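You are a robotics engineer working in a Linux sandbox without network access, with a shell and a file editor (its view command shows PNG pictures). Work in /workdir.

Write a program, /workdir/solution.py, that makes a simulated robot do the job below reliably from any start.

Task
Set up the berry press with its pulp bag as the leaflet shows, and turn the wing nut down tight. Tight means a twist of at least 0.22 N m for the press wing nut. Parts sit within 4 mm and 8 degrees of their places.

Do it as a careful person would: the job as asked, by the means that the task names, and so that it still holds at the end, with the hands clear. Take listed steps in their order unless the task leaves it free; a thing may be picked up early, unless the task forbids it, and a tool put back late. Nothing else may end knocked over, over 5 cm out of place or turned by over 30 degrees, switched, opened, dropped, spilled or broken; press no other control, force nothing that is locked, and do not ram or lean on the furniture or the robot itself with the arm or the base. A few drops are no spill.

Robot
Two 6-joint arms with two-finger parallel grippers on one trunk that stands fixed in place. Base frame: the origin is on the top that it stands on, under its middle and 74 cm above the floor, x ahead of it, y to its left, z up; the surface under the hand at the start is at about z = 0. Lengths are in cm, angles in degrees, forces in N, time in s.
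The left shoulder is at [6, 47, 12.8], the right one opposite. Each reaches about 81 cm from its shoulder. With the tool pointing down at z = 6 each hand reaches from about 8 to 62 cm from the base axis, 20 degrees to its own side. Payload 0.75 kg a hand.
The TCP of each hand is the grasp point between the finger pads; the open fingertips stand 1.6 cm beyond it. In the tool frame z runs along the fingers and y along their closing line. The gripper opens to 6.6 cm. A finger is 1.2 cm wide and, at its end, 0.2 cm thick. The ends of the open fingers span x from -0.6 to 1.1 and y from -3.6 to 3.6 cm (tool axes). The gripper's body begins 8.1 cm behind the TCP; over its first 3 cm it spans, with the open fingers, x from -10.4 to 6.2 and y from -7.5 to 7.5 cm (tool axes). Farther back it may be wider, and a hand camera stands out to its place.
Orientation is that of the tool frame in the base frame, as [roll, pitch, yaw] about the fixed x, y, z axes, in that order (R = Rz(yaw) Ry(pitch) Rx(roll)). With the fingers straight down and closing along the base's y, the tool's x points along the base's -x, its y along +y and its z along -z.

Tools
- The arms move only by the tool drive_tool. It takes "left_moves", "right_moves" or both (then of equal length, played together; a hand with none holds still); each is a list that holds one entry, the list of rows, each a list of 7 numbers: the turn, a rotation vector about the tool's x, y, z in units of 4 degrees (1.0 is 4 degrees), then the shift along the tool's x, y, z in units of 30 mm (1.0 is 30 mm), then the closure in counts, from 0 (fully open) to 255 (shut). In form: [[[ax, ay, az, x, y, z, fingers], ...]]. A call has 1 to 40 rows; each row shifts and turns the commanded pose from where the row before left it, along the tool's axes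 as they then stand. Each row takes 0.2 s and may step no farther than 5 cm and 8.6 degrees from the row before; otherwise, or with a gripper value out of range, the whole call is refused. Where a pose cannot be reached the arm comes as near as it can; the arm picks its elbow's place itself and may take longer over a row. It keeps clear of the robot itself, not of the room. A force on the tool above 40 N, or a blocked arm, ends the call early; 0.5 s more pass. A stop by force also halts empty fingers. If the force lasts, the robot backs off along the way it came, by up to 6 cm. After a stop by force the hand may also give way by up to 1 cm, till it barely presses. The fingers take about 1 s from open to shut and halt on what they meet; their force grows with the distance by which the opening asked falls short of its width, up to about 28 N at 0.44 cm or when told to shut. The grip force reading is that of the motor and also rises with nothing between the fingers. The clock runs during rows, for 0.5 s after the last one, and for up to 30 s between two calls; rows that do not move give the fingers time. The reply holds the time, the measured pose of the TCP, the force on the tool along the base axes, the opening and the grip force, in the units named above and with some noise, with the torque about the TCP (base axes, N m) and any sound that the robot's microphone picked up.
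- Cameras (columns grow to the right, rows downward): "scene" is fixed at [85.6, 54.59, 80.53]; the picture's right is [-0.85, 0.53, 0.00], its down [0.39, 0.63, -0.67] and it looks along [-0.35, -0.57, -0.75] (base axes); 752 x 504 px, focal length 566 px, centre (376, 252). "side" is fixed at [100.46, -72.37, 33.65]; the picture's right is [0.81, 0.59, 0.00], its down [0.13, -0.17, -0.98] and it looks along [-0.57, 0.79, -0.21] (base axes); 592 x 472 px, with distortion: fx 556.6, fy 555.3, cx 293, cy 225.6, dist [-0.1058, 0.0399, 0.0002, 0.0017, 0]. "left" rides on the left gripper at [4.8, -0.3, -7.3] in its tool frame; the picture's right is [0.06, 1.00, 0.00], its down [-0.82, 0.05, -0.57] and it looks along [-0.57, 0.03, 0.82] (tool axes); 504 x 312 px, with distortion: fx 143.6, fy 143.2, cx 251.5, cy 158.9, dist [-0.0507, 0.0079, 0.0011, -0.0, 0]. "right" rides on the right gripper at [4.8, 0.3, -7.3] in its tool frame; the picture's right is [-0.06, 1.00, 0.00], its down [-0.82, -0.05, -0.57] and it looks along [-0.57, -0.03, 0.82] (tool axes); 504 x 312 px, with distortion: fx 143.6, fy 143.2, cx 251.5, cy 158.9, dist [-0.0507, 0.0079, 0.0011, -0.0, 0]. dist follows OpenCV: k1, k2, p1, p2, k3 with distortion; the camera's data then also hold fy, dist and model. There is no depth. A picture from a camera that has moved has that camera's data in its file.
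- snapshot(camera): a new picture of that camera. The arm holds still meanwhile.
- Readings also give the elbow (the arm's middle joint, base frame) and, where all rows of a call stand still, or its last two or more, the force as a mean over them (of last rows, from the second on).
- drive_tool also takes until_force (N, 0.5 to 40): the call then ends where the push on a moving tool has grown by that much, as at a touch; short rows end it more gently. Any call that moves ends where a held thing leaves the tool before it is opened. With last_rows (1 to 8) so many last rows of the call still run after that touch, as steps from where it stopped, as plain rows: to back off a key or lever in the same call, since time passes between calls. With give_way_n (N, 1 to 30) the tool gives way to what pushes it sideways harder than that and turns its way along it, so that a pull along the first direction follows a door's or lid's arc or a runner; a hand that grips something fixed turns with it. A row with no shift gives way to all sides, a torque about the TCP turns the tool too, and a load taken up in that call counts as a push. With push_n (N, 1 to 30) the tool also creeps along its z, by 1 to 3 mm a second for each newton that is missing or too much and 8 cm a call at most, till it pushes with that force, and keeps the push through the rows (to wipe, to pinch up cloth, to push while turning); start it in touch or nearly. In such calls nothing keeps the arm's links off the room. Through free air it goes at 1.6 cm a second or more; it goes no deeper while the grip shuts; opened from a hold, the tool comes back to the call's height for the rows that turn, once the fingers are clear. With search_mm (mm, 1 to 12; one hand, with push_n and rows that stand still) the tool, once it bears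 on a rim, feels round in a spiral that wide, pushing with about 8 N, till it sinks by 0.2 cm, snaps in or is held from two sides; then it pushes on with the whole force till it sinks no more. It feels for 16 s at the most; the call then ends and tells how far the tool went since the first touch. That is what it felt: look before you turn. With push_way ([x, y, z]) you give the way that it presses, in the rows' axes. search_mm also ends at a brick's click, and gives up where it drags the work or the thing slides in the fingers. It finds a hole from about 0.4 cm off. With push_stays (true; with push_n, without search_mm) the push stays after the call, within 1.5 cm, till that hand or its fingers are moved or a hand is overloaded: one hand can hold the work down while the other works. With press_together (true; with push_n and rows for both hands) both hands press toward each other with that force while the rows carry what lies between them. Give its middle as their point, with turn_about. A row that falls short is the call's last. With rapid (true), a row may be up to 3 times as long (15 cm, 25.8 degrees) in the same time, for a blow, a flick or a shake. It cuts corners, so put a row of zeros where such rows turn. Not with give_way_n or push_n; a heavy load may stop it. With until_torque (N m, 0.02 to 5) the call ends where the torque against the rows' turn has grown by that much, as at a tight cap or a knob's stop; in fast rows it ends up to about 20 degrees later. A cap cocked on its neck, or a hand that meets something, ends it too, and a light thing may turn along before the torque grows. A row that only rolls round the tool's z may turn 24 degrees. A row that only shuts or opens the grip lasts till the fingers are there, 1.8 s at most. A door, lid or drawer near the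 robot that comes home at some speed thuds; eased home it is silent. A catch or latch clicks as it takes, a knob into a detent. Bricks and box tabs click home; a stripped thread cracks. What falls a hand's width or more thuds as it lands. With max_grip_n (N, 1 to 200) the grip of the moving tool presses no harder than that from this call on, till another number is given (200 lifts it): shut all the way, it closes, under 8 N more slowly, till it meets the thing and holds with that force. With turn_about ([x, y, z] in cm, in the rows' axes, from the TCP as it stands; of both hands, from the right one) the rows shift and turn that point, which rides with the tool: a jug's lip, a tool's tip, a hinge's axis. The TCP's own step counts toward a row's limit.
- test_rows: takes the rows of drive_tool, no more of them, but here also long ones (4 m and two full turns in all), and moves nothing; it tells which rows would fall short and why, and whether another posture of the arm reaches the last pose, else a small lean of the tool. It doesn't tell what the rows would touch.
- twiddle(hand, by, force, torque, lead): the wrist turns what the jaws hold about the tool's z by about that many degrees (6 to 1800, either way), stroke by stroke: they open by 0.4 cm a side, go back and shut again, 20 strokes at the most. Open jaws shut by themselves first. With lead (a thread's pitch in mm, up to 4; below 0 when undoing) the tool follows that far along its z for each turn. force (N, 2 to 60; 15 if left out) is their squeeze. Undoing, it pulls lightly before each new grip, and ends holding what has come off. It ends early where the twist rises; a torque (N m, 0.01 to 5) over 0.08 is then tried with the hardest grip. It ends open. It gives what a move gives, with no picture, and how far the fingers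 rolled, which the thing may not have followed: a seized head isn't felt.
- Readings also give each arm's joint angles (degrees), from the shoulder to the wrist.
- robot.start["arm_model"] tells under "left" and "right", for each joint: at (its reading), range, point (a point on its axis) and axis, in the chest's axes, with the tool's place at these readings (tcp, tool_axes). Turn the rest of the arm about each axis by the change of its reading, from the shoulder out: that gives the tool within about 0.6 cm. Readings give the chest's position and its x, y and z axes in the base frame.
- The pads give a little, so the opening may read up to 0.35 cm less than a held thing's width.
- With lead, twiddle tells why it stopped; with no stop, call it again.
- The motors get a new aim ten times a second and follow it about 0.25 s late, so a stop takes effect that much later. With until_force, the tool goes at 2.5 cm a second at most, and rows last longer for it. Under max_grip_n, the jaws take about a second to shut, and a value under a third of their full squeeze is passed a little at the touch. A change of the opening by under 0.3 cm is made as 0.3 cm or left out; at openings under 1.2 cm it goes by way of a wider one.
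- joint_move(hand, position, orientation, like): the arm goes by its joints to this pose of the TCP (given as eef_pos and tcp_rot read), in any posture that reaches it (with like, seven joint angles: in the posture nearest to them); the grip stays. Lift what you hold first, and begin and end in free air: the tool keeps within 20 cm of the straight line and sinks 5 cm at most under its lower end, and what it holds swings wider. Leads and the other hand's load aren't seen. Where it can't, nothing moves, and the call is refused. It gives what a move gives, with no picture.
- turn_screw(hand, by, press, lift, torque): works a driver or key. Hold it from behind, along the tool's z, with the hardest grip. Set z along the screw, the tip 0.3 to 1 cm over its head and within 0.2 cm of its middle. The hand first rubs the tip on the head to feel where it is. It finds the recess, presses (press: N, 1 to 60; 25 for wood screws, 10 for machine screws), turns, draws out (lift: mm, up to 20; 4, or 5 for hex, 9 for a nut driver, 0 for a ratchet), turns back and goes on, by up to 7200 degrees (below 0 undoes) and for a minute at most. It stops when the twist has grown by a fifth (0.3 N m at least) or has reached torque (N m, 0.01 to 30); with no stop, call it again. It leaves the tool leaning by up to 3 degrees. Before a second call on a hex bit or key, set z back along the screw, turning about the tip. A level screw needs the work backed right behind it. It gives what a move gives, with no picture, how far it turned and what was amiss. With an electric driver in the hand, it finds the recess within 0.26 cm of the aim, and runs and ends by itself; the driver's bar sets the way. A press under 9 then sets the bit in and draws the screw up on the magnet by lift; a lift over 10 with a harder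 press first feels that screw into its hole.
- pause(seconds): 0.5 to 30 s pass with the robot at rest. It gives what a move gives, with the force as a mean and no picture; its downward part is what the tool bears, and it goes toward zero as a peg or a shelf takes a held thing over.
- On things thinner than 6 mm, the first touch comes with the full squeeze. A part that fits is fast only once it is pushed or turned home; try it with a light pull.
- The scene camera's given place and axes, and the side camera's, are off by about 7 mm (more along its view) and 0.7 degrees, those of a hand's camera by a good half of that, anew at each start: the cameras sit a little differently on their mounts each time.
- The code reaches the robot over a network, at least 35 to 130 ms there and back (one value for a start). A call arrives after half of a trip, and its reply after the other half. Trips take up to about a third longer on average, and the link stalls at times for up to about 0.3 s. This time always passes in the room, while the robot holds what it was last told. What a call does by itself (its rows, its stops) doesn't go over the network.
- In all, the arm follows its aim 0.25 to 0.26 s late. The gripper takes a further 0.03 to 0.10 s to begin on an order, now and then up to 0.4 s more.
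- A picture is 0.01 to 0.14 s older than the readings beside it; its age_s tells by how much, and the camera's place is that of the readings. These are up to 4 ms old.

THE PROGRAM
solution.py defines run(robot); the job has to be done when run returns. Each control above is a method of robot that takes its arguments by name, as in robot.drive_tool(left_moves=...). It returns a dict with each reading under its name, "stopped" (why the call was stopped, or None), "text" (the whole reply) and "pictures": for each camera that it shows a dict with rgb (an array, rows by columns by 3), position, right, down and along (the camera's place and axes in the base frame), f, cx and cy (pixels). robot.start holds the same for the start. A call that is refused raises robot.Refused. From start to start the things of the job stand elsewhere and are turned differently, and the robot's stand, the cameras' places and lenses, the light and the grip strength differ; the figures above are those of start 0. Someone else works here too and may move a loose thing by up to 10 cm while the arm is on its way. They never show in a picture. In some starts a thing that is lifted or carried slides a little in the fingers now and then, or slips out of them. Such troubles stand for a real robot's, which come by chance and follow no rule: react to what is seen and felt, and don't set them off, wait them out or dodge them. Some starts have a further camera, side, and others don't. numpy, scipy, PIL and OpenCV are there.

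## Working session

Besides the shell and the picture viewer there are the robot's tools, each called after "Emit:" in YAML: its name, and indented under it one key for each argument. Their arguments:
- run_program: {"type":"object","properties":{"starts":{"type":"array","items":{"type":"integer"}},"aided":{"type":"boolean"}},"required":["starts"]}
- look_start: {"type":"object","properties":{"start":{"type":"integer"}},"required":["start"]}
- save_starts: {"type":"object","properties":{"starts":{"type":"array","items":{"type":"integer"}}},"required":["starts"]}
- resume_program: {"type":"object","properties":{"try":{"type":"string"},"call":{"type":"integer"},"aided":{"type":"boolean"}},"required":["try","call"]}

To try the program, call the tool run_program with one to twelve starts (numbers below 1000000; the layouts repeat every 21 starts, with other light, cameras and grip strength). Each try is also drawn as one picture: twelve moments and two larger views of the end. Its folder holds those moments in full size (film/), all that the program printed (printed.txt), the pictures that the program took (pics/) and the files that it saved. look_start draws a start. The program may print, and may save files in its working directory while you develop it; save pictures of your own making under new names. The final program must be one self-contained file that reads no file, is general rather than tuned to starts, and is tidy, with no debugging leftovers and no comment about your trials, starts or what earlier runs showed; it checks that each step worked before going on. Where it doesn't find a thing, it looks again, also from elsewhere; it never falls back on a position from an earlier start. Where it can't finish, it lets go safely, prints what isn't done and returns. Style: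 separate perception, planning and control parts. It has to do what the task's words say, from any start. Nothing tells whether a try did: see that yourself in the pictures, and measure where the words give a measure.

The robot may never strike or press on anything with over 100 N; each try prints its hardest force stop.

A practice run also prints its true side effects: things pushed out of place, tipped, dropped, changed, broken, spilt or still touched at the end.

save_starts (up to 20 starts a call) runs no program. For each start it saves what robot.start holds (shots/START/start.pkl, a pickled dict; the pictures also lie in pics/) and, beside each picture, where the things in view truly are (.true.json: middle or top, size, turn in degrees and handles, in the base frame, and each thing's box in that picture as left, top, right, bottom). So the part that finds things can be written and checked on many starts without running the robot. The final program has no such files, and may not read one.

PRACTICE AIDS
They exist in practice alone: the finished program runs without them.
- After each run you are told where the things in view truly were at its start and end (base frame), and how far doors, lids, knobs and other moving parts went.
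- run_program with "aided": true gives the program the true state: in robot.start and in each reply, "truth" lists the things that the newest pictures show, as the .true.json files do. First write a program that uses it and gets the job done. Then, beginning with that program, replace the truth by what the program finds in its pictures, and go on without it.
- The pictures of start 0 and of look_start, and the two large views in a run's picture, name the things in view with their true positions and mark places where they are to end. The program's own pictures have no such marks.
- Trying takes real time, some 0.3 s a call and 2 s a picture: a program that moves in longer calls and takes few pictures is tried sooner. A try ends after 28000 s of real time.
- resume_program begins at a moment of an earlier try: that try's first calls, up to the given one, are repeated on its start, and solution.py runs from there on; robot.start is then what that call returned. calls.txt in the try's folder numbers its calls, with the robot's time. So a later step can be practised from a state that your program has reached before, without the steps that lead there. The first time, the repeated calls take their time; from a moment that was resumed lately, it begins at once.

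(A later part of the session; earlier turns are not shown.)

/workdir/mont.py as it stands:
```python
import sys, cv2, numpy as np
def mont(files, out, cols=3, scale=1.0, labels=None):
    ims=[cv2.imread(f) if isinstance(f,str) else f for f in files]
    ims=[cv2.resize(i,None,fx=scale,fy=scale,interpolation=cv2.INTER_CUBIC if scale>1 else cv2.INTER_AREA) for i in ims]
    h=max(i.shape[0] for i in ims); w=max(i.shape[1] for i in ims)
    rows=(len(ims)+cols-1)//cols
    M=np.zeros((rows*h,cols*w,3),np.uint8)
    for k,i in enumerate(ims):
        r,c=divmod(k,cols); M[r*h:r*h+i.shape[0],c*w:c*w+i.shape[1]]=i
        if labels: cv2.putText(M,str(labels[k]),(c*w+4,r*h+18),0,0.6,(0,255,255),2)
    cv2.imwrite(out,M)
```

View /workdir/tmp/a.png

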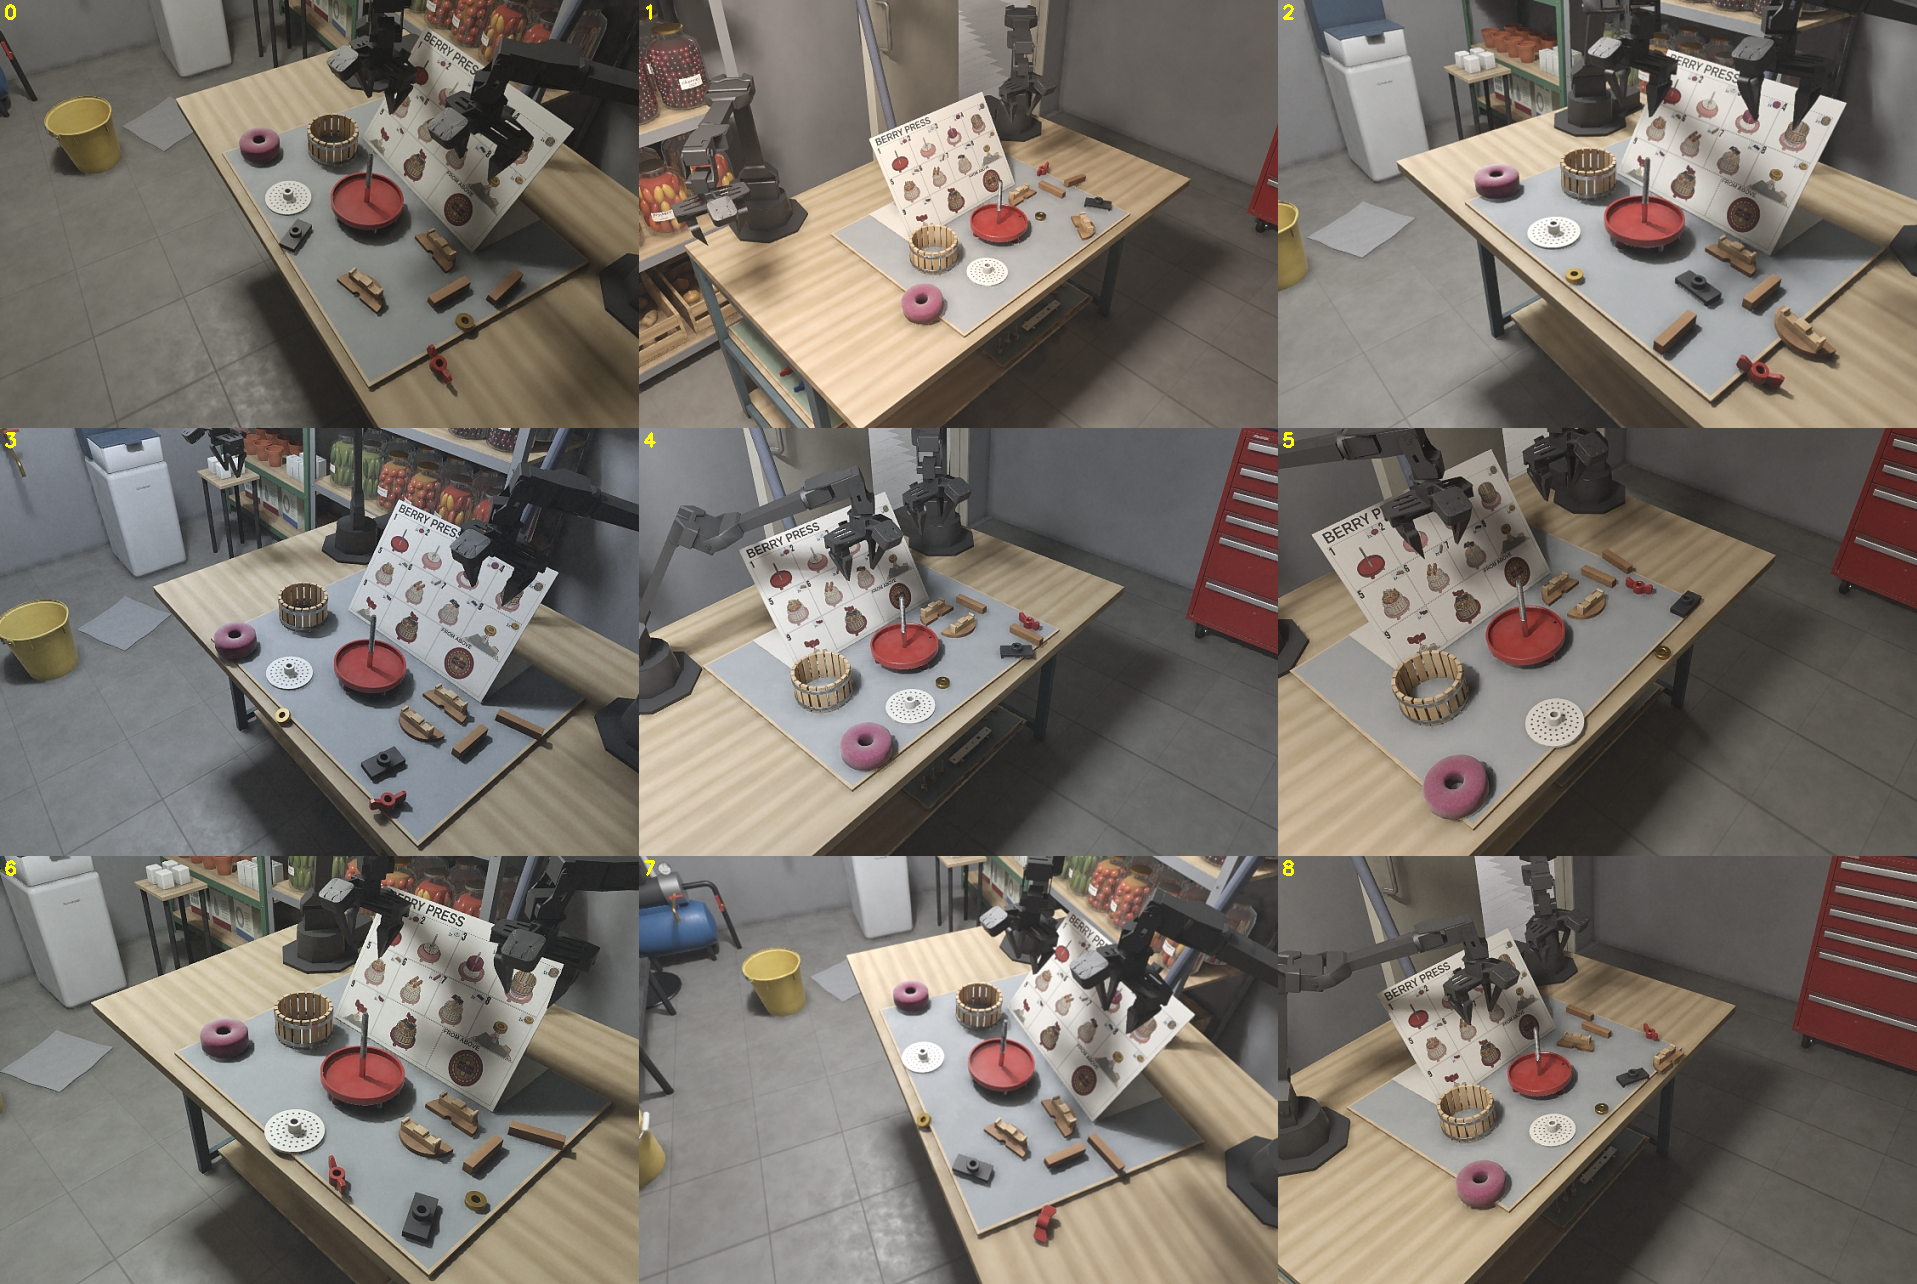

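View /workdir/tmp/b.png

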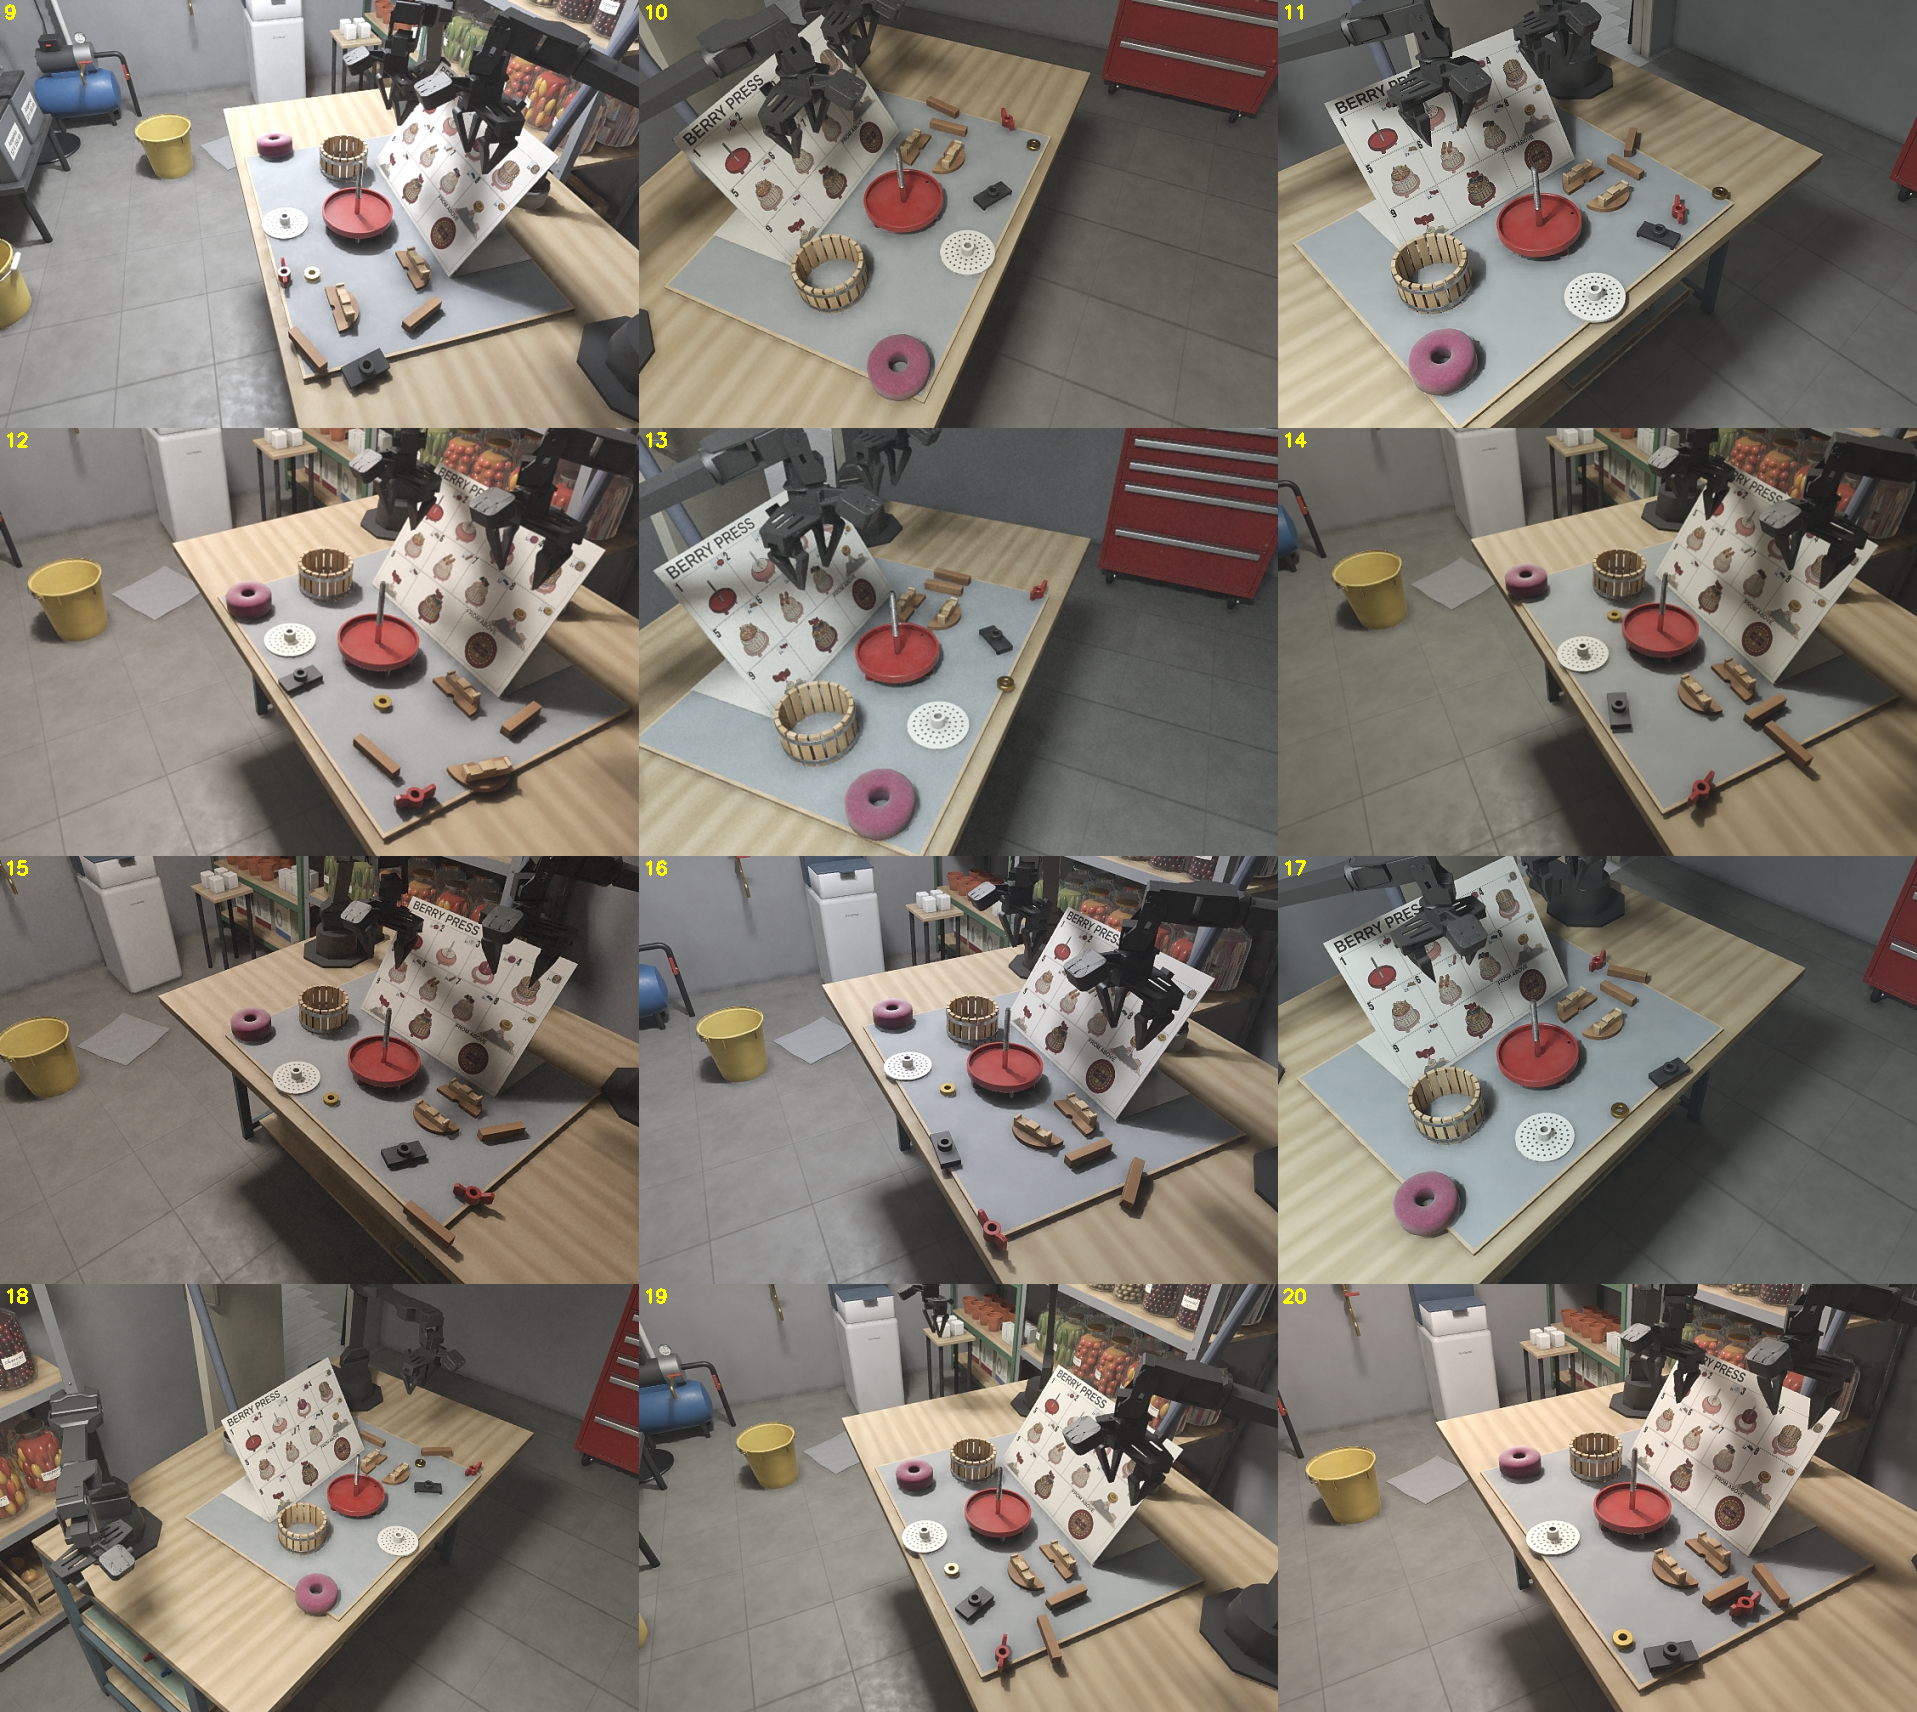

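```bash
cd /workdir; python3 -c "
from mont import *
mont([f'shots/{i}/pics/000_side.png' for i in range(0,12)],'tmp/a.png',4,0.85,list(range(12)))
"
python3 - <<'E'
import pickle,json,numpy as np
for s in range(40):
    d=pickle.load(open(f'/workdir/shots/{s}/start.pkl','rb'))
    p=d['pictures']
    print(s,d['left_eef_pos'],d['left_tcp_rot'],d['right_eef_pos'],d['right_tcp_rot'],p['scene']['position'],p['scene']['f'],p['scene']['rgb'].shape,'dist' in p['scene'], p['side']['position'] if 'side' in p else None, p['left']['f'],p['left']['rgb'].shape, d['chest position'])
E
```

```text
0 [31.45, 16.17, 24.29] [179.1, -0.8, 179.7] [34.37, -7.32, 24.13] [-178.9, -0.8, -179.4] [85.6  54.59 80.53] 565.5 (504, 752, 3) False [100.46 -72.37  33.65] 143.6 (312, 504, 3) [-0.0, -0.01, 12.81]
1 [35.1, 22.74, 24.29] [179.2, -0.8, 179.8] [36.95, -66.09, 23.11] [179.3, -1.4, 179.7] [147.96 -86.8  100.68] 692.4 (504, 752, 3) False [102.06 114.    73.05] 143.6 (312, 504, 3) [0.01, -0.0, 12.8]
2 [30.79, 17.58, 28.49] [179.1, -0.8, 179.8] [34.16, -8.05, 24.16] [-179.0, -0.8, -179.5] [109.33  51.29  62.88] 623.8 (504, 752, 3) False [ 82.04 -80.6   46.42] 143.6 (312, 504, 3) [-0.03, -0.0, 12.8]
3 [30.38, 18.28, 28.83] [179.0, -0.8, 179.9] [36.66, -66.73, 25.93] [179.3, -1.4, 179.7] [96.33 59.56 77.94] 578.2 (504, 752, 3) False [  96.61 -105.36   48.76] 143.6 (312, 504, 3) [0.01, -0.0, 12.8]
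4 [30.4, 17.98, 24.35] [179.2, -0.8, 179.7] [34.48, -7.01, 24.16] [-178.9, -0.8, -179.5] [122.67 -74.94  87.55] 692.4 (504, 752, 3) False [ 83.86 111.93  43.74] 143.6 (312, 504, 3) [-0.01, 0.0, 12.8]
5 [32.24, 14.53, 24.29] [179.2, -0.7, 179.7] [32.51, -13.45, 24.2] [-179.0, -0.9, -179.6] [109.99 -47.01  76.8 ] 626.7 (504, 752, 3) False [ 95.1  102.57  68.92] 143.6 (312, 504, 3) [-0.0, 0.01, 12.8]
6 [30.52, 17.93, 24.26] [179.0, -0.9, 179.8] [32.81, -12.67, 24.21] [-179.1, -0.8, -179.5] [109.77  42.98  70.52] 651.4 (504, 752, 3) False [ 84.07 -88.92  32.58] 143.6 (312, 504, 3) [0.01, 0.0, 12.81]
7 [31.53, 16.07, 29.31] [179.1, -0.8, 179.9] [33.13, -11.88, 24.2] [-179.0, -0.8, -179.6] [81.6  57.14 79.94] 513.8 (504, 752, 3) False [ 82.01 -82.92  46.67] 143.6 (312, 504, 3) [-0.0, -0.0, 12.79]
8 [30.74, 17.46, 24.3] [179.1, -0.8, 179.8] [32.82, -12.57, 24.2] [-179.1, -0.8, -179.6] [113.68 -92.3   92.91] 692.4 (504, 752, 3) False [143.69 121.99  80.25] 143.6 (312, 504, 3) [0.01, 0.01, 12.8]
9 [29.84, 19.12, 29.28] [179.0, -0.8, 179.9] [34.32, -7.35, 24.09] [-178.8, -0.9, -179.5] [67.72 71.87 69.37] 521.8 (504, 752, 3) False [ 76.23 -79.23  53.95] 143.6 (312, 504, 3) [-0.0, -0.01, 12.82]
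10 [31.51, 16.04, 24.28] [179.0, -0.8, 179.8] [33.64, -10.08, 24.12] [-178.9, -0.9, -179.5] [ 75.4  -64.61  79.58] 598.6 (504, 752, 3) False [84.64 76.06 38.55] 143.6 (312, 504, 3) [0.0, 0.01, 12.79]
11 [30.12, 18.59, 24.28] [179.1, -0.8, 179.8] [33.82, -9.55, 24.14] [-179.1, -0.9, -179.4] [105.74 -48.13  76.8 ] 670.5 (504, 752, 3) False [107.51  66.9   50.84] 143.6 (312, 504, 3) [-0.0, -0.01, 12.79]
12 [31.4, 16.27, 26.93] [179.0, -0.8, 179.6] [33.12, -11.81, 24.22] [-179.0, -0.8, -179.6] [91.99 61.51 69.97] 628.3 (504, 752, 3) False [124.55 -92.36  66.72] 143.6 (312, 504, 3) [0.02, 0.01, 12.82]
13 [28.93, 20.43, 27.22] [179.3, -0.8, 179.7] [32.96, -12.45, 27.15] [-178.9, -0.9, -179.5] [ 74.66 -67.6   67.56] 604.6 (504, 752, 3) False [ 91.37 101.18  68.01] 143.6 (312, 504, 3) [0.0, 0.0, 12.82]
14 [31.85, 15.22, 24.3] [179.1, -0.7, 179.7] [33.01, -12.09, 24.19] [-179.0, -0.9, -179.5] [98.79 56.93 70.57] 592.3 (504, 752, 3) False [ 80.49 -84.46  51.82] 143.6 (312, 504, 3) [-0.01, 0.01, 12.79]
15 [30.26, 18.41, 29.23] [179.1, -0.8, 179.7] [34.34, -7.48, 24.16] [-178.9, -0.8, -179.4] [105.08  45.4   70.4 ] 550.9 (504, 752, 3) False [ 122.01 -135.65   76.68] 143.6 (312, 504, 3) [-0.0, -0.01, 12.81]
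16 [33.79, 24.68, 24.31] [179.2, -1.0, 179.8] [33.31, -11.29, 24.21] [-179.0, -0.8, -179.5] [81.01 76.84 63.95] 579.5 (504, 752, 3) False [133.04  98.95  44.02] 143.6 (312, 504, 3) [-0.0, 0.01, 12.79]
17 [29.95, 18.82, 26.74] [179.1, -0.8, 179.7] [33.88, -9.34, 24.1] [-178.9, -0.9, -179.6] [107.72 -44.68  85.12] 684.8 (504, 752, 3) False [103.71  77.05  44.44] 143.6 (312, 504, 3) [0.0, -0.03, 12.79]
18 [40.57, 32.99, 24.35] [179.6, -1.1, 179.8] [37.71, -64.79, 23.45] [179.3, -1.4, 179.8] [116.92 -90.47 110.61] 692.4 (504, 752, 3) False [81.94 80.04 53.26] 143.6 (312, 504, 3) [0.0, -0.0, 12.81]
19 [31.36, 27.74, 28.72] [179.3, -0.9, 179.8] [38.11, -64.15, 23.74] [179.4, -1.4, 179.8] [74.94 74.42 74.76] 523.6 (504, 752, 3) False [131.36 -77.71  39.86] 143.6 (312, 504, 3) [0.02, 0.03, 12.8]
20 [30.9, 17.19, 28.57] [179.1, -0.8, 179.6] [33.63, -10.16, 24.17] [-178.9, -0.8, -179.6] [99.79 59.08 62.15] 585.6 (504, 752, 3) False [ 88.05 -85.7   34.65] 143.6 (312, 504, 3) [-0.0, -0.0, 12.8]
21 [35.39, 22.26, 24.32] [179.3, -0.8, 179.9] [34.34, -7.4, 24.13] [-178.9, -0.8, -179.5] [ 88.42 -46.46  85.47] 599.3 (504, 752, 3) False [141.09  79.07  52.41] 143.6 (312, 504, 3) [0.0, -0.0, 12.8]
22 [30.49, 17.98, 24.29] [179.1, -0.8, 179.8] [36.95, -66.12, 23.18] [179.3, -1.4, 179.7] [ 96.22  85.2  117.89] 692.4 (504, 752, 3) False [122.98  74.53  37.08] 143.6 (312, 504, 3) [0.01, 0.0, 12.8]
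23 [34.8, 23.23, 24.36] [179.3, -0.9, 179.8] [37.17, -65.74, 23.33] [179.3, -1.4, 179.8] [96.92 43.52 88.32] 537.7 (504, 752, 3) False [  97.29 -135.88   56.1 ] 143.6 (312, 504, 3) [0.02, -0.01, 12.79]
24 [30.94, 17.24, 26.62] [179.0, -0.8, 179.8] [34.24, -7.97, 24.13] [-178.8, -0.9, -179.5] [ 96.54  84.39 103.23] 692.4 (504, 752, 3) False [85.7  84.08 35.31] 143.6 (312, 504, 3) [-0.02, -0.02, 12.81]
25 [31.26, 16.44, 24.28] [179.1, -0.8, 179.7] [34.29, -7.87, 24.16] [-178.9, -0.8, -179.5] [ 75.1  -67.31  69.56] 624.9 (504, 752, 3) False [79.59 72.07 53.75] 143.6 (312, 504, 3) [0.0, 0.0, 12.81]
26 [31.61, 15.81, 24.28] [178.9, -0.8, 179.6] [35.01, -69.0, 25.4] [179.1, -1.3, 179.8] [101.28  78.38 107.81] 685.4 (504, 752, 3) False [97.55 73.69 44.  ] 143.6 (312, 504, 3) [-0.0, 0.0, 12.8]
27 [31.35, 16.36, 24.24] [178.9, -0.9, 179.8] [32.86, -12.72, 27.55] [-179.1, -0.8, -179.4] [98.83 28.75 89.98] 588.1 (504, 752, 3) False [101.61 -79.56  40.59] 143.6 (312, 504, 3) [-0.01, -0.01, 12.81]
28 [30.01, 18.8, 24.38] [179.1, -0.7, 179.8] [34.4, -7.11, 24.16] [-178.9, -0.8, -179.4] [108.97  55.81 114.28] 692.4 (504, 752, 3) False [75.94 76.52 52.29] 143.6 (312, 504, 3) [0.01, 0.0, 12.79]
29 [35.21, 22.54, 24.33] [179.2, -0.9, 179.8] [27.85, -7.06, 28.22] [-178.9, -0.7, -179.5] [133.41  70.5   84.48] 692.4 (504, 752, 3) False [ 85.46 -88.89  46.39] 143.6 (312, 504, 3) [-0.0, -0.01, 12.81]
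30 [28.66, 20.86, 29.21] [179.1, -0.8, 179.9] [34.45, -6.67, 24.1] [-178.8, -0.9, -179.5] [105.83  54.73 118.45] 692.4 (504, 752, 3) False [130.11  94.57  45.22] 143.6 (312, 504, 3) [0.01, -0.01, 12.79]
31 [30.93, 17.22, 24.29] [179.0, -0.9, 179.8] [34.42, -69.83, 25.71] [179.1, -1.3, 179.7] [104.43  40.95  82.9 ] 515.2 (504, 752, 3) False [  89.17 -108.35   49.14] 143.6 (312, 504, 3) [-0.01, 0.0, 12.78]
32 [30.45, 18.07, 24.31] [179.1, -0.8, 179.8] [35.32, -68.57, 25.86] [179.2, -1.3, 179.7] [104.93  76.38 110.96] 645.0 (504, 752, 3) False [127.79  54.22  46.79] 143.6 (312, 504, 3) [-0.02, 0.01, 12.79]
33 [29.99, 74.36, 23.34] [-178.9, -1.1, -179.7] [34.18, -8.11, 24.15] [-179.0, -0.8, -179.5] [100.26  98.14  75.15] 568.7 (504, 752, 3) False [113.28 -63.71  54.6 ] 143.6 (312, 504, 3) [0.0, -0.02, 12.8]
34 [30.11, 18.57, 27.83] [179.1, -0.7, 179.7] [34.45, -6.89, 24.12] [-178.9, -0.8, -179.6] [ 90.09 -44.27  82.63] 571.6 (504, 752, 3) False [89.53 67.12 53.6 ] 143.6 (312, 504, 3) [0.01, -0.0, 12.8]
35 [31.59, 15.85, 27.15] [179.1, -0.8, 179.8] [32.28, -13.99, 24.22] [-179.0, -0.9, -179.5] [83.05 68.85 63.89] 584.9 (504, 752, 3) False [ 81.76 -85.24  48.46] 143.6 (312, 504, 3) [0.01, 0.01, 12.79]
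36 [34.54, 23.53, 24.39] [179.3, -0.9, 179.8] [33.81, -9.61, 24.16] [-179.0, -0.8, -179.4] [ 65.32 -72.7   66.7 ] 582.9 (504, 752, 3) False [  89.01 -147.17   78.43] 143.6 (312, 504, 3) [-0.0, 0.01, 12.78]
37 [28.55, 21.04, 29.83] [179.1, -0.8, 179.9] [34.31, -7.41, 24.16] [-178.9, -0.9, -179.4] [73.08 62.61 84.51] 523.1 (504, 752, 3) False [121.24 105.04  51.28] 143.6 (312, 504, 3) [-0.0, -0.0, 12.81]
38 [31.13, 16.65, 24.32] [179.1, -0.8, 179.6] [27.3, -9.13, 28.81] [-178.8, -0.7, -179.6] [93.97 49.13 88.09] 677.9 (504, 752, 3) False [70.16 87.77 41.59] 143.6 (312, 504, 3) [0.0, -0.0, 12.78]
39 [41.37, 37.67, 26.62] [179.8, -1.2, 179.8] [28.04, -6.38, 27.43] [-178.8, -0.7, -179.6] [110.8  -87.06  77.79] 692.4 (504, 752, 3) False [104.16  69.86  48.22] 143.6 (312, 504, 3) [0.0, 0.0, 12.79]
```

View /workdir/tmp/a.png

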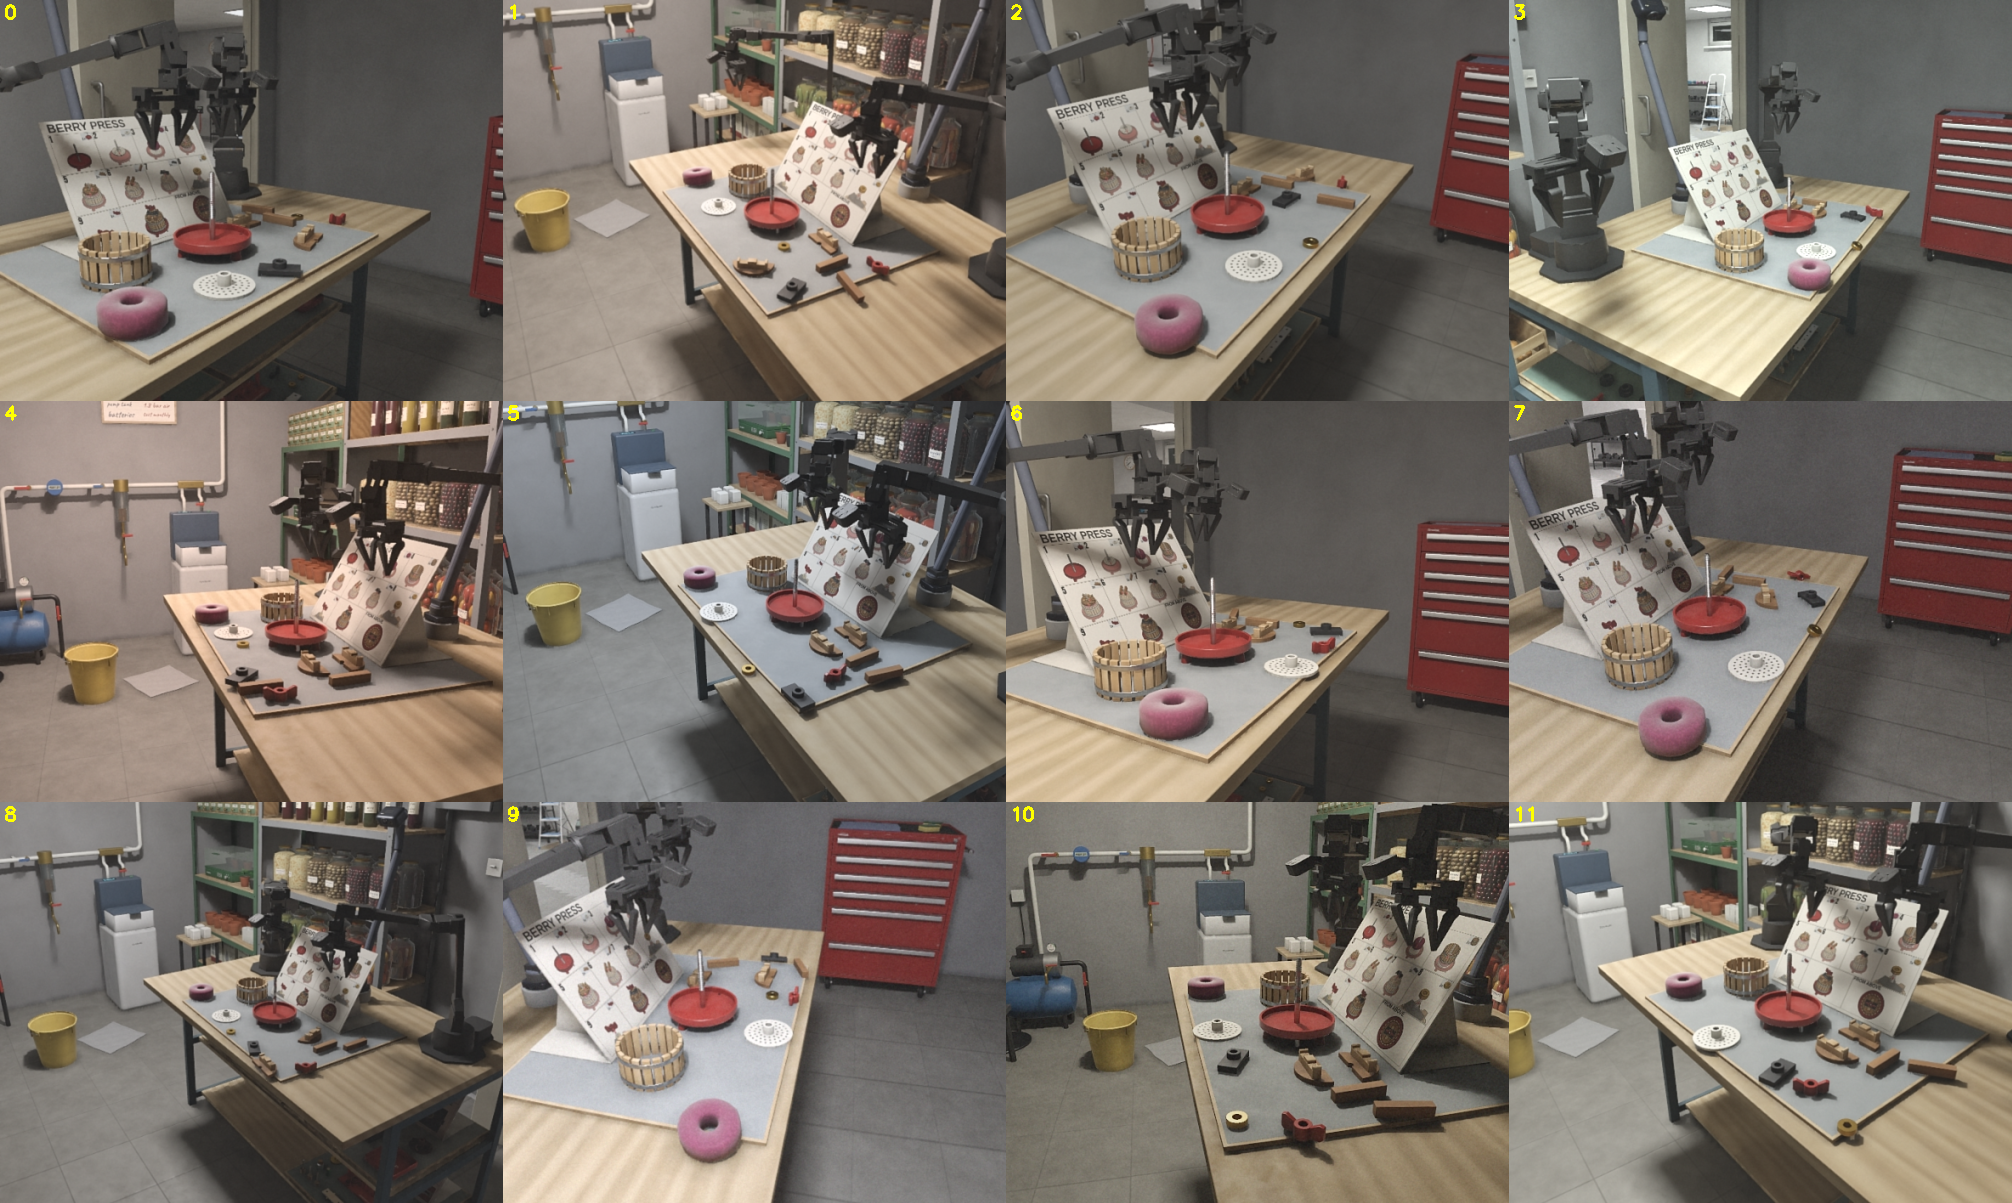

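Emit:
look_start:
  start: 1

```text
time_s: 0.0
left_eef_pos: [35.1, 22.74, 24.29]
left_tcp_rot: [179.2, -0.8, 179.8]
left_force: [-0.9, 0.2, 0.1]
left_moment: [0.0, 0.01, -0.01]
left_gripper_width: 6.6
left_finger_force: 0.1
left_joint angles: [39.8, 4.6, 0.0, 81.4, -0.1, 95.1, 39.6]
left_elbow: [12.39, 41.61, 42.21]
right_eef_pos: [36.95, -66.09, 23.11]
right_tcp_rot: [179.3, -1.4, 179.7]
right_force: [-0.7, 0.0, -0.4]
right_moment: [0.0, 0.01, -0.01]
right_gripper_width: 6.6
right_finger_force: 0.0
right_joint angles: [-31.6, 1.9, 0.0, 87.1, -0.2, 92.6, -31.3]
right_elbow: [11.87, -50.59, 42.6]
chest position: [0.01, -0.0, 12.8]
chest axes: [[1.0, -0.0005, 0.0], [0.0005, 1.0, 0.0], [0.0, 0.0, 1.0]]
pictures: runs/003_start1/pics/000_scene.png, runs/003_start1/pics/000_right.png, runs/003_start1/pics/000_left.png, runs/003_start1/pics/000_side.png
```

```bash
cd /workdir; cat > xlib.py <<'E'
import numpy as np, pickle, time
from scipy.spatial.transform import Rotation as Rot
def rpy(a): return Rot.from_euler('xyz',a,degrees=True).as_matrix()
def Rz(d): return Rot.from_euler('z',d,degrees=True).as_matrix()
def Ry(d): return Rot.from_euler('y',d,degrees=True).as_matrix()
def Rx(d): return Rot.from_euler('x',d,degrees=True).as_matrix()
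DOWN=np.diag([-1.,1,-1])
def down(yaw=0,pitch=0): return Rz(yaw)@Ry(pitch)@DOWN
class Arm:
    def __init__(s,robot,side):
        s.r=robot; s.side=side; s.last=robot.start
        s.p,s.R=s.meas(); s.g=0
    def meas(s): return np.array(s.last[s.side+'_eef_pos'],float),rpy(s.last[s.side+'_tcp_rot'])
    def rows(s,p,R,g=None,step=3.0,ang=8.0,hold=0):
        g=s.g if g is None else g
        rv=Rot.from_matrix(s.R.T@R).as_rotvec()
        n=int(max(1,np.ceil(np.linalg.norm(p-s.p)/step),np.ceil(np.degrees(np.linalg.norm(rv))/ang)))
        d=(p-s.p)/n; Rc=s.R.copy(); out=[]
        for i in range(n):
            out.append(list(np.degrees(rv)/n/4)+list(Rc.T@d/3)+[g])
            Rc=Rc@Rot.from_rotvec(rv/n).as_matrix()
        out+= [[0]*6+[g]]*hold
        s.p=np.array(p,float); s.R=R.copy(); s.g=g
        return [[float(v) for v in r] for r in out]
    def go(s,p,R=None,g=None,step=3.0,hold=0,**k):
        R=s.R if R is None else R
        rows=s.rows(np.array(p,float),R,g,step,hold=hold)
        for i in range(0,len(rows),40):
            s.last=s.r.drive_tool(**{s.side+'_moves':[rows[i:i+40]]},**k)
        mp,mR=s.meas()
        print(s.side,'t',s.last['time_s'],'cmd',np.round(s.p,2),'err',np.round(mp-s.p,2),'rerr',np.round(np.degrees(Rot.from_matrix(mR@s.R.T).as_rotvec()),1),'F',s.last[s.side+'_force'],'M',s.last[s.side+'_moment'],'w',s.last[s.side+'_gripper_width'],'q',s.last[s.side+'_joint angles'],s.last['stopped'],list(s.last.get('pictures',{})))
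        return s.last
E
cat > ex1.py <<'E'
def run(robot):
    print([m for m in dir(robot) if not m.startswith('_')])
    print(robot.start.keys())
    L=Arm(robot,'left'); R=Arm(robot,'right')
    r=L.go([35,35,25],down(0))
    print(r['text']); print(r.keys())
    print(r.get('truth'))
    R.go([34,-7,30],down(0))
    R.go([34,-7,30],down(90))
    R.go([34,-7,30],down(179))
    t=time.time(); r=robot.snapshot(camera='right'); print(time.time()-t, r['text'], r.keys())
    for (x,z) in [(21,27),(27,19),(31,11)]:
        for y in [-15,-5,5]:
            if z<22 and y>-10: 
                R.go([x-1,y,z+1],down(179))
            else: R.go([x,y,z],down(179))
            robot.snapshot(camera='right')
        R.go([x,-15,z+2],down(179))
        if z<20: break
    R.go([34,-15,30],down(179))
    robot.snapshot(camera='scene')
E
cat xlib.py ex1.py > solution.py
```

```text
(no output)
```

Emit:
run_program:
  starts: [0]
  aided: true

```text
start 0: the program ran to its end; ended at 24 s after 21 calls; force stops 0; side effects: none; picture: runs/004_start0/film.png
truly, at the start (base frame, cm): berry press base middle [40.2, -1.3, 9.3], turned 87.0 degrees; drain grate middle [53.1, -13.5, 2.2], turned 87.0 degrees; berry pulp bag middle [51.0, -31.5, 2.9], turned 25.0 degrees; slatted press drum middle [35.6, -22.1, 4.4], turned 87.0 degrees; half-round press plate middle [33.9, 16.0, 2.5], turned 87.0 degrees; press block middle [39.5, 25.0, 1.9], turned 89.0 degrees; half-round press plate middle [52.3, 15.6, 2.5], turned 103.0 degrees; press block middle [29.7, 29.8, 1.9], turned -81.0 degrees; press yoke middle [57.2, -2.7, 2.2], turned 30.0 degrees; thrust ring middle [41.1, 31.1, 1.4], turned -81.0 degrees; press wing nut middle [50.6, 34.9, 1.7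], turned -98.0 degrees; leaflet middle [18.3, -0.2, 14.2], turned 87.0 degrees; project board middle [34.7, -1.0, 0.5], turned 87.0 degrees
truly, at the end (base frame, cm): berry press base middle [40.2, -1.3, 9.3], turned 87.0 degrees; drain grate middle [53.1, -13.5, 2.2], turned 87.0 degrees; berry pulp bag middle [51.0, -31.5, 2.9], turned 25.0 degrees; slatted press drum middle [35.6, -22.1, 4.4], turned 87.0 degrees; half-round press plate middle [33.9, 16.0, 2.5], turned 87.0 degrees; press block middle [39.5, 25.0, 1.9], turned 89.0 degrees; half-round press plate middle [52.3, 15.6, 2.5], turned 103.0 degrees; press block middle [29.7, 29.8, 1.9], turned -81.0 degrees; press yoke middle [57.2, -2.7, 2.2], turned 30.0 degrees; thrust ring middle [41.1, 31.1, 1.4], turned -81.0 degrees; press wing nut middle [50.6, 34.9, 1.7], turned -98.0 degrees; leaflet middle [18.3, -0.2, 14.2], turned 87.0 degrees; project board middle [34.7, -1.0, 0.5], turned 87.0 degrees
ame': 'leaflet', 'centre': [18.3, -0.2, 14.2], 'size': [42.0, 19.3, 26.5], 'yaw': 87.0, 'tilt': 0, 'foot_top_z': [0.9, 27.4]}, {'name': 'project board', 'centre': [34.7, -1.0, 0.5], 'size': [68.0, 53.0, 0.9], 'yaw': 87.0, 'tilt': 0, 'foot_top_z': [0.0, 0.9]}]
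right t 3.0 cmd [34. -7. 30.] err [ 0.24 -0.38 -1.17] rerr [-0.1  0.2  0.1] F [-2.5, -4.4, -0.7] M [-0.03, -0.05, 0.08] w 6.6 q [54.5, 41.3, 0.0, 13.3, 0.2, 125.6, 54.4] None []
right t 6.0 cmd [34. -7. 30.] err [ 0.1  -0.33 -1.17] rerr [-0.1  0.2 -0.7] F [-3.1, -5.2, -2.2] M [0.06, -0.14, -0.18] w 6.6 q [54.7, 40.6, 0.0, 14.6, 0.0, 125.0, -34.7] None []
right t 9.0 cmd [34. -7. 30.] err [ 0.12 -0.23 -1.29] rerr [-0.1  0.2 -0.4] F [-3.8, -4.8, -2.3] M [0.04, -0.13, -0.15] w 6.6 q [54.7, 40.4, 0.0, 15.3, 0.0, 124.5, -123.9] None []
0.3903188705444336 taken dict_keys(['stopped', 'text', 'taken', 'truth', 'pictures'])
right t 11.0 cmd [ 21. -15.  27.] err [ 0.21 -0.1  -1.41] rerr [-0.3  0.2  0.3] F [4.8, 8.4, 3.4] M [-0.05, 0.09, 0.1] w 6.6 q [64.4, -0.7, 0.0, 85.6, 0.0, 95.4, -114.9] None []
right t 12.5 cmd [21. -5. 27.] err [ 0.08 -0.46 -1.33] rerr [-0.2  0.   0.2] F [-3.5, -12.5, -8.1] M [0.11, 0.05, 0.14] w 6.6 q [70.1, 17.8, 0.0, 60.4, -0.1, 101.9, -109.2] None []
right t 13.8 cmd [21.  5. 27.] err [ 0.18 -3.58 -1.27] rerr [-0.2  0.   0.3] F [-2.1, -8.7, -2.6] M [0.1, 0.05, 0.15] w 6.6 q [72.7, 43.5, 0.0, 15.9, -0.2, 120.7, -106.7] None []
right t 16.0 cmd [ 21. -15.  29.] err [-0.02 -3.18 -1.5 ] rerr [-0.2  0.   0.1] F [3.7, 8.2, 4.4] M [-0.17, 0.03, -0.14] w 6.6 q [62.6, -5.9, 0.0, 87.9, -0.1, 98.2, -116.6] None []
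right t 17.4 cmd [ 27. -15.  19.] err [-0.02 -3.18 -0.88] rerr [ 0.5 -0.3  0.1] F [-0.3, 1.3, 3.2] M [-0.11, -0.02, -0.1] w 6.6 q [53.9, -0.3, 0.0, 99.4, 0.0, 80.3, -125.3] None []
right t 18.9 cmd [26. -5. 20.] err [ 0.11 -3.69 -1.3 ] rerr [-0.1  0.1  0.3] F [-4.7, -10.2, -3.7] M [0.1, -0.06, 0.15] w 6.6 q [62.3, 14.7, 0.0, 78.4, 0.0, 87.0, -117.1] None []
right t 20.4 cmd [26.  5. 20.] err [ 0.17 -3.58 -1.24] rerr [-0.3  0.1  0.3] F [-6.0, -16.4, -6.2] M [0.04, 0.06, 0.16] w 6.6 q [67.4, 38.0, 0.0, 40.5, 0.0, 101.8, -112.0] None []
right t 22.4 cmd [ 27. -15.  21.] err [-0.01 -3.09 -1.62] rerr [-0.3  0.2  0.1] F [4.7, 8.5, 2.7] M [-0.13, 0.0, -0.11] w 6.6 q [54.0, 0.2, 0.0, 96.4, 0.0, 83.7, -125.1] None []
right t 23.8 cmd [ 34. -15.  30.] err [-0.27 -3.39 -1.35] rerr [0.1 0.2 0.1] F [-7.6, -6.3, -7.1] M [-0.02, -0.1, -0.14] w 6.6 q [45.8, 9.3, 0.0, 66.9, 0.2, 103.9, -133.3] None []
```

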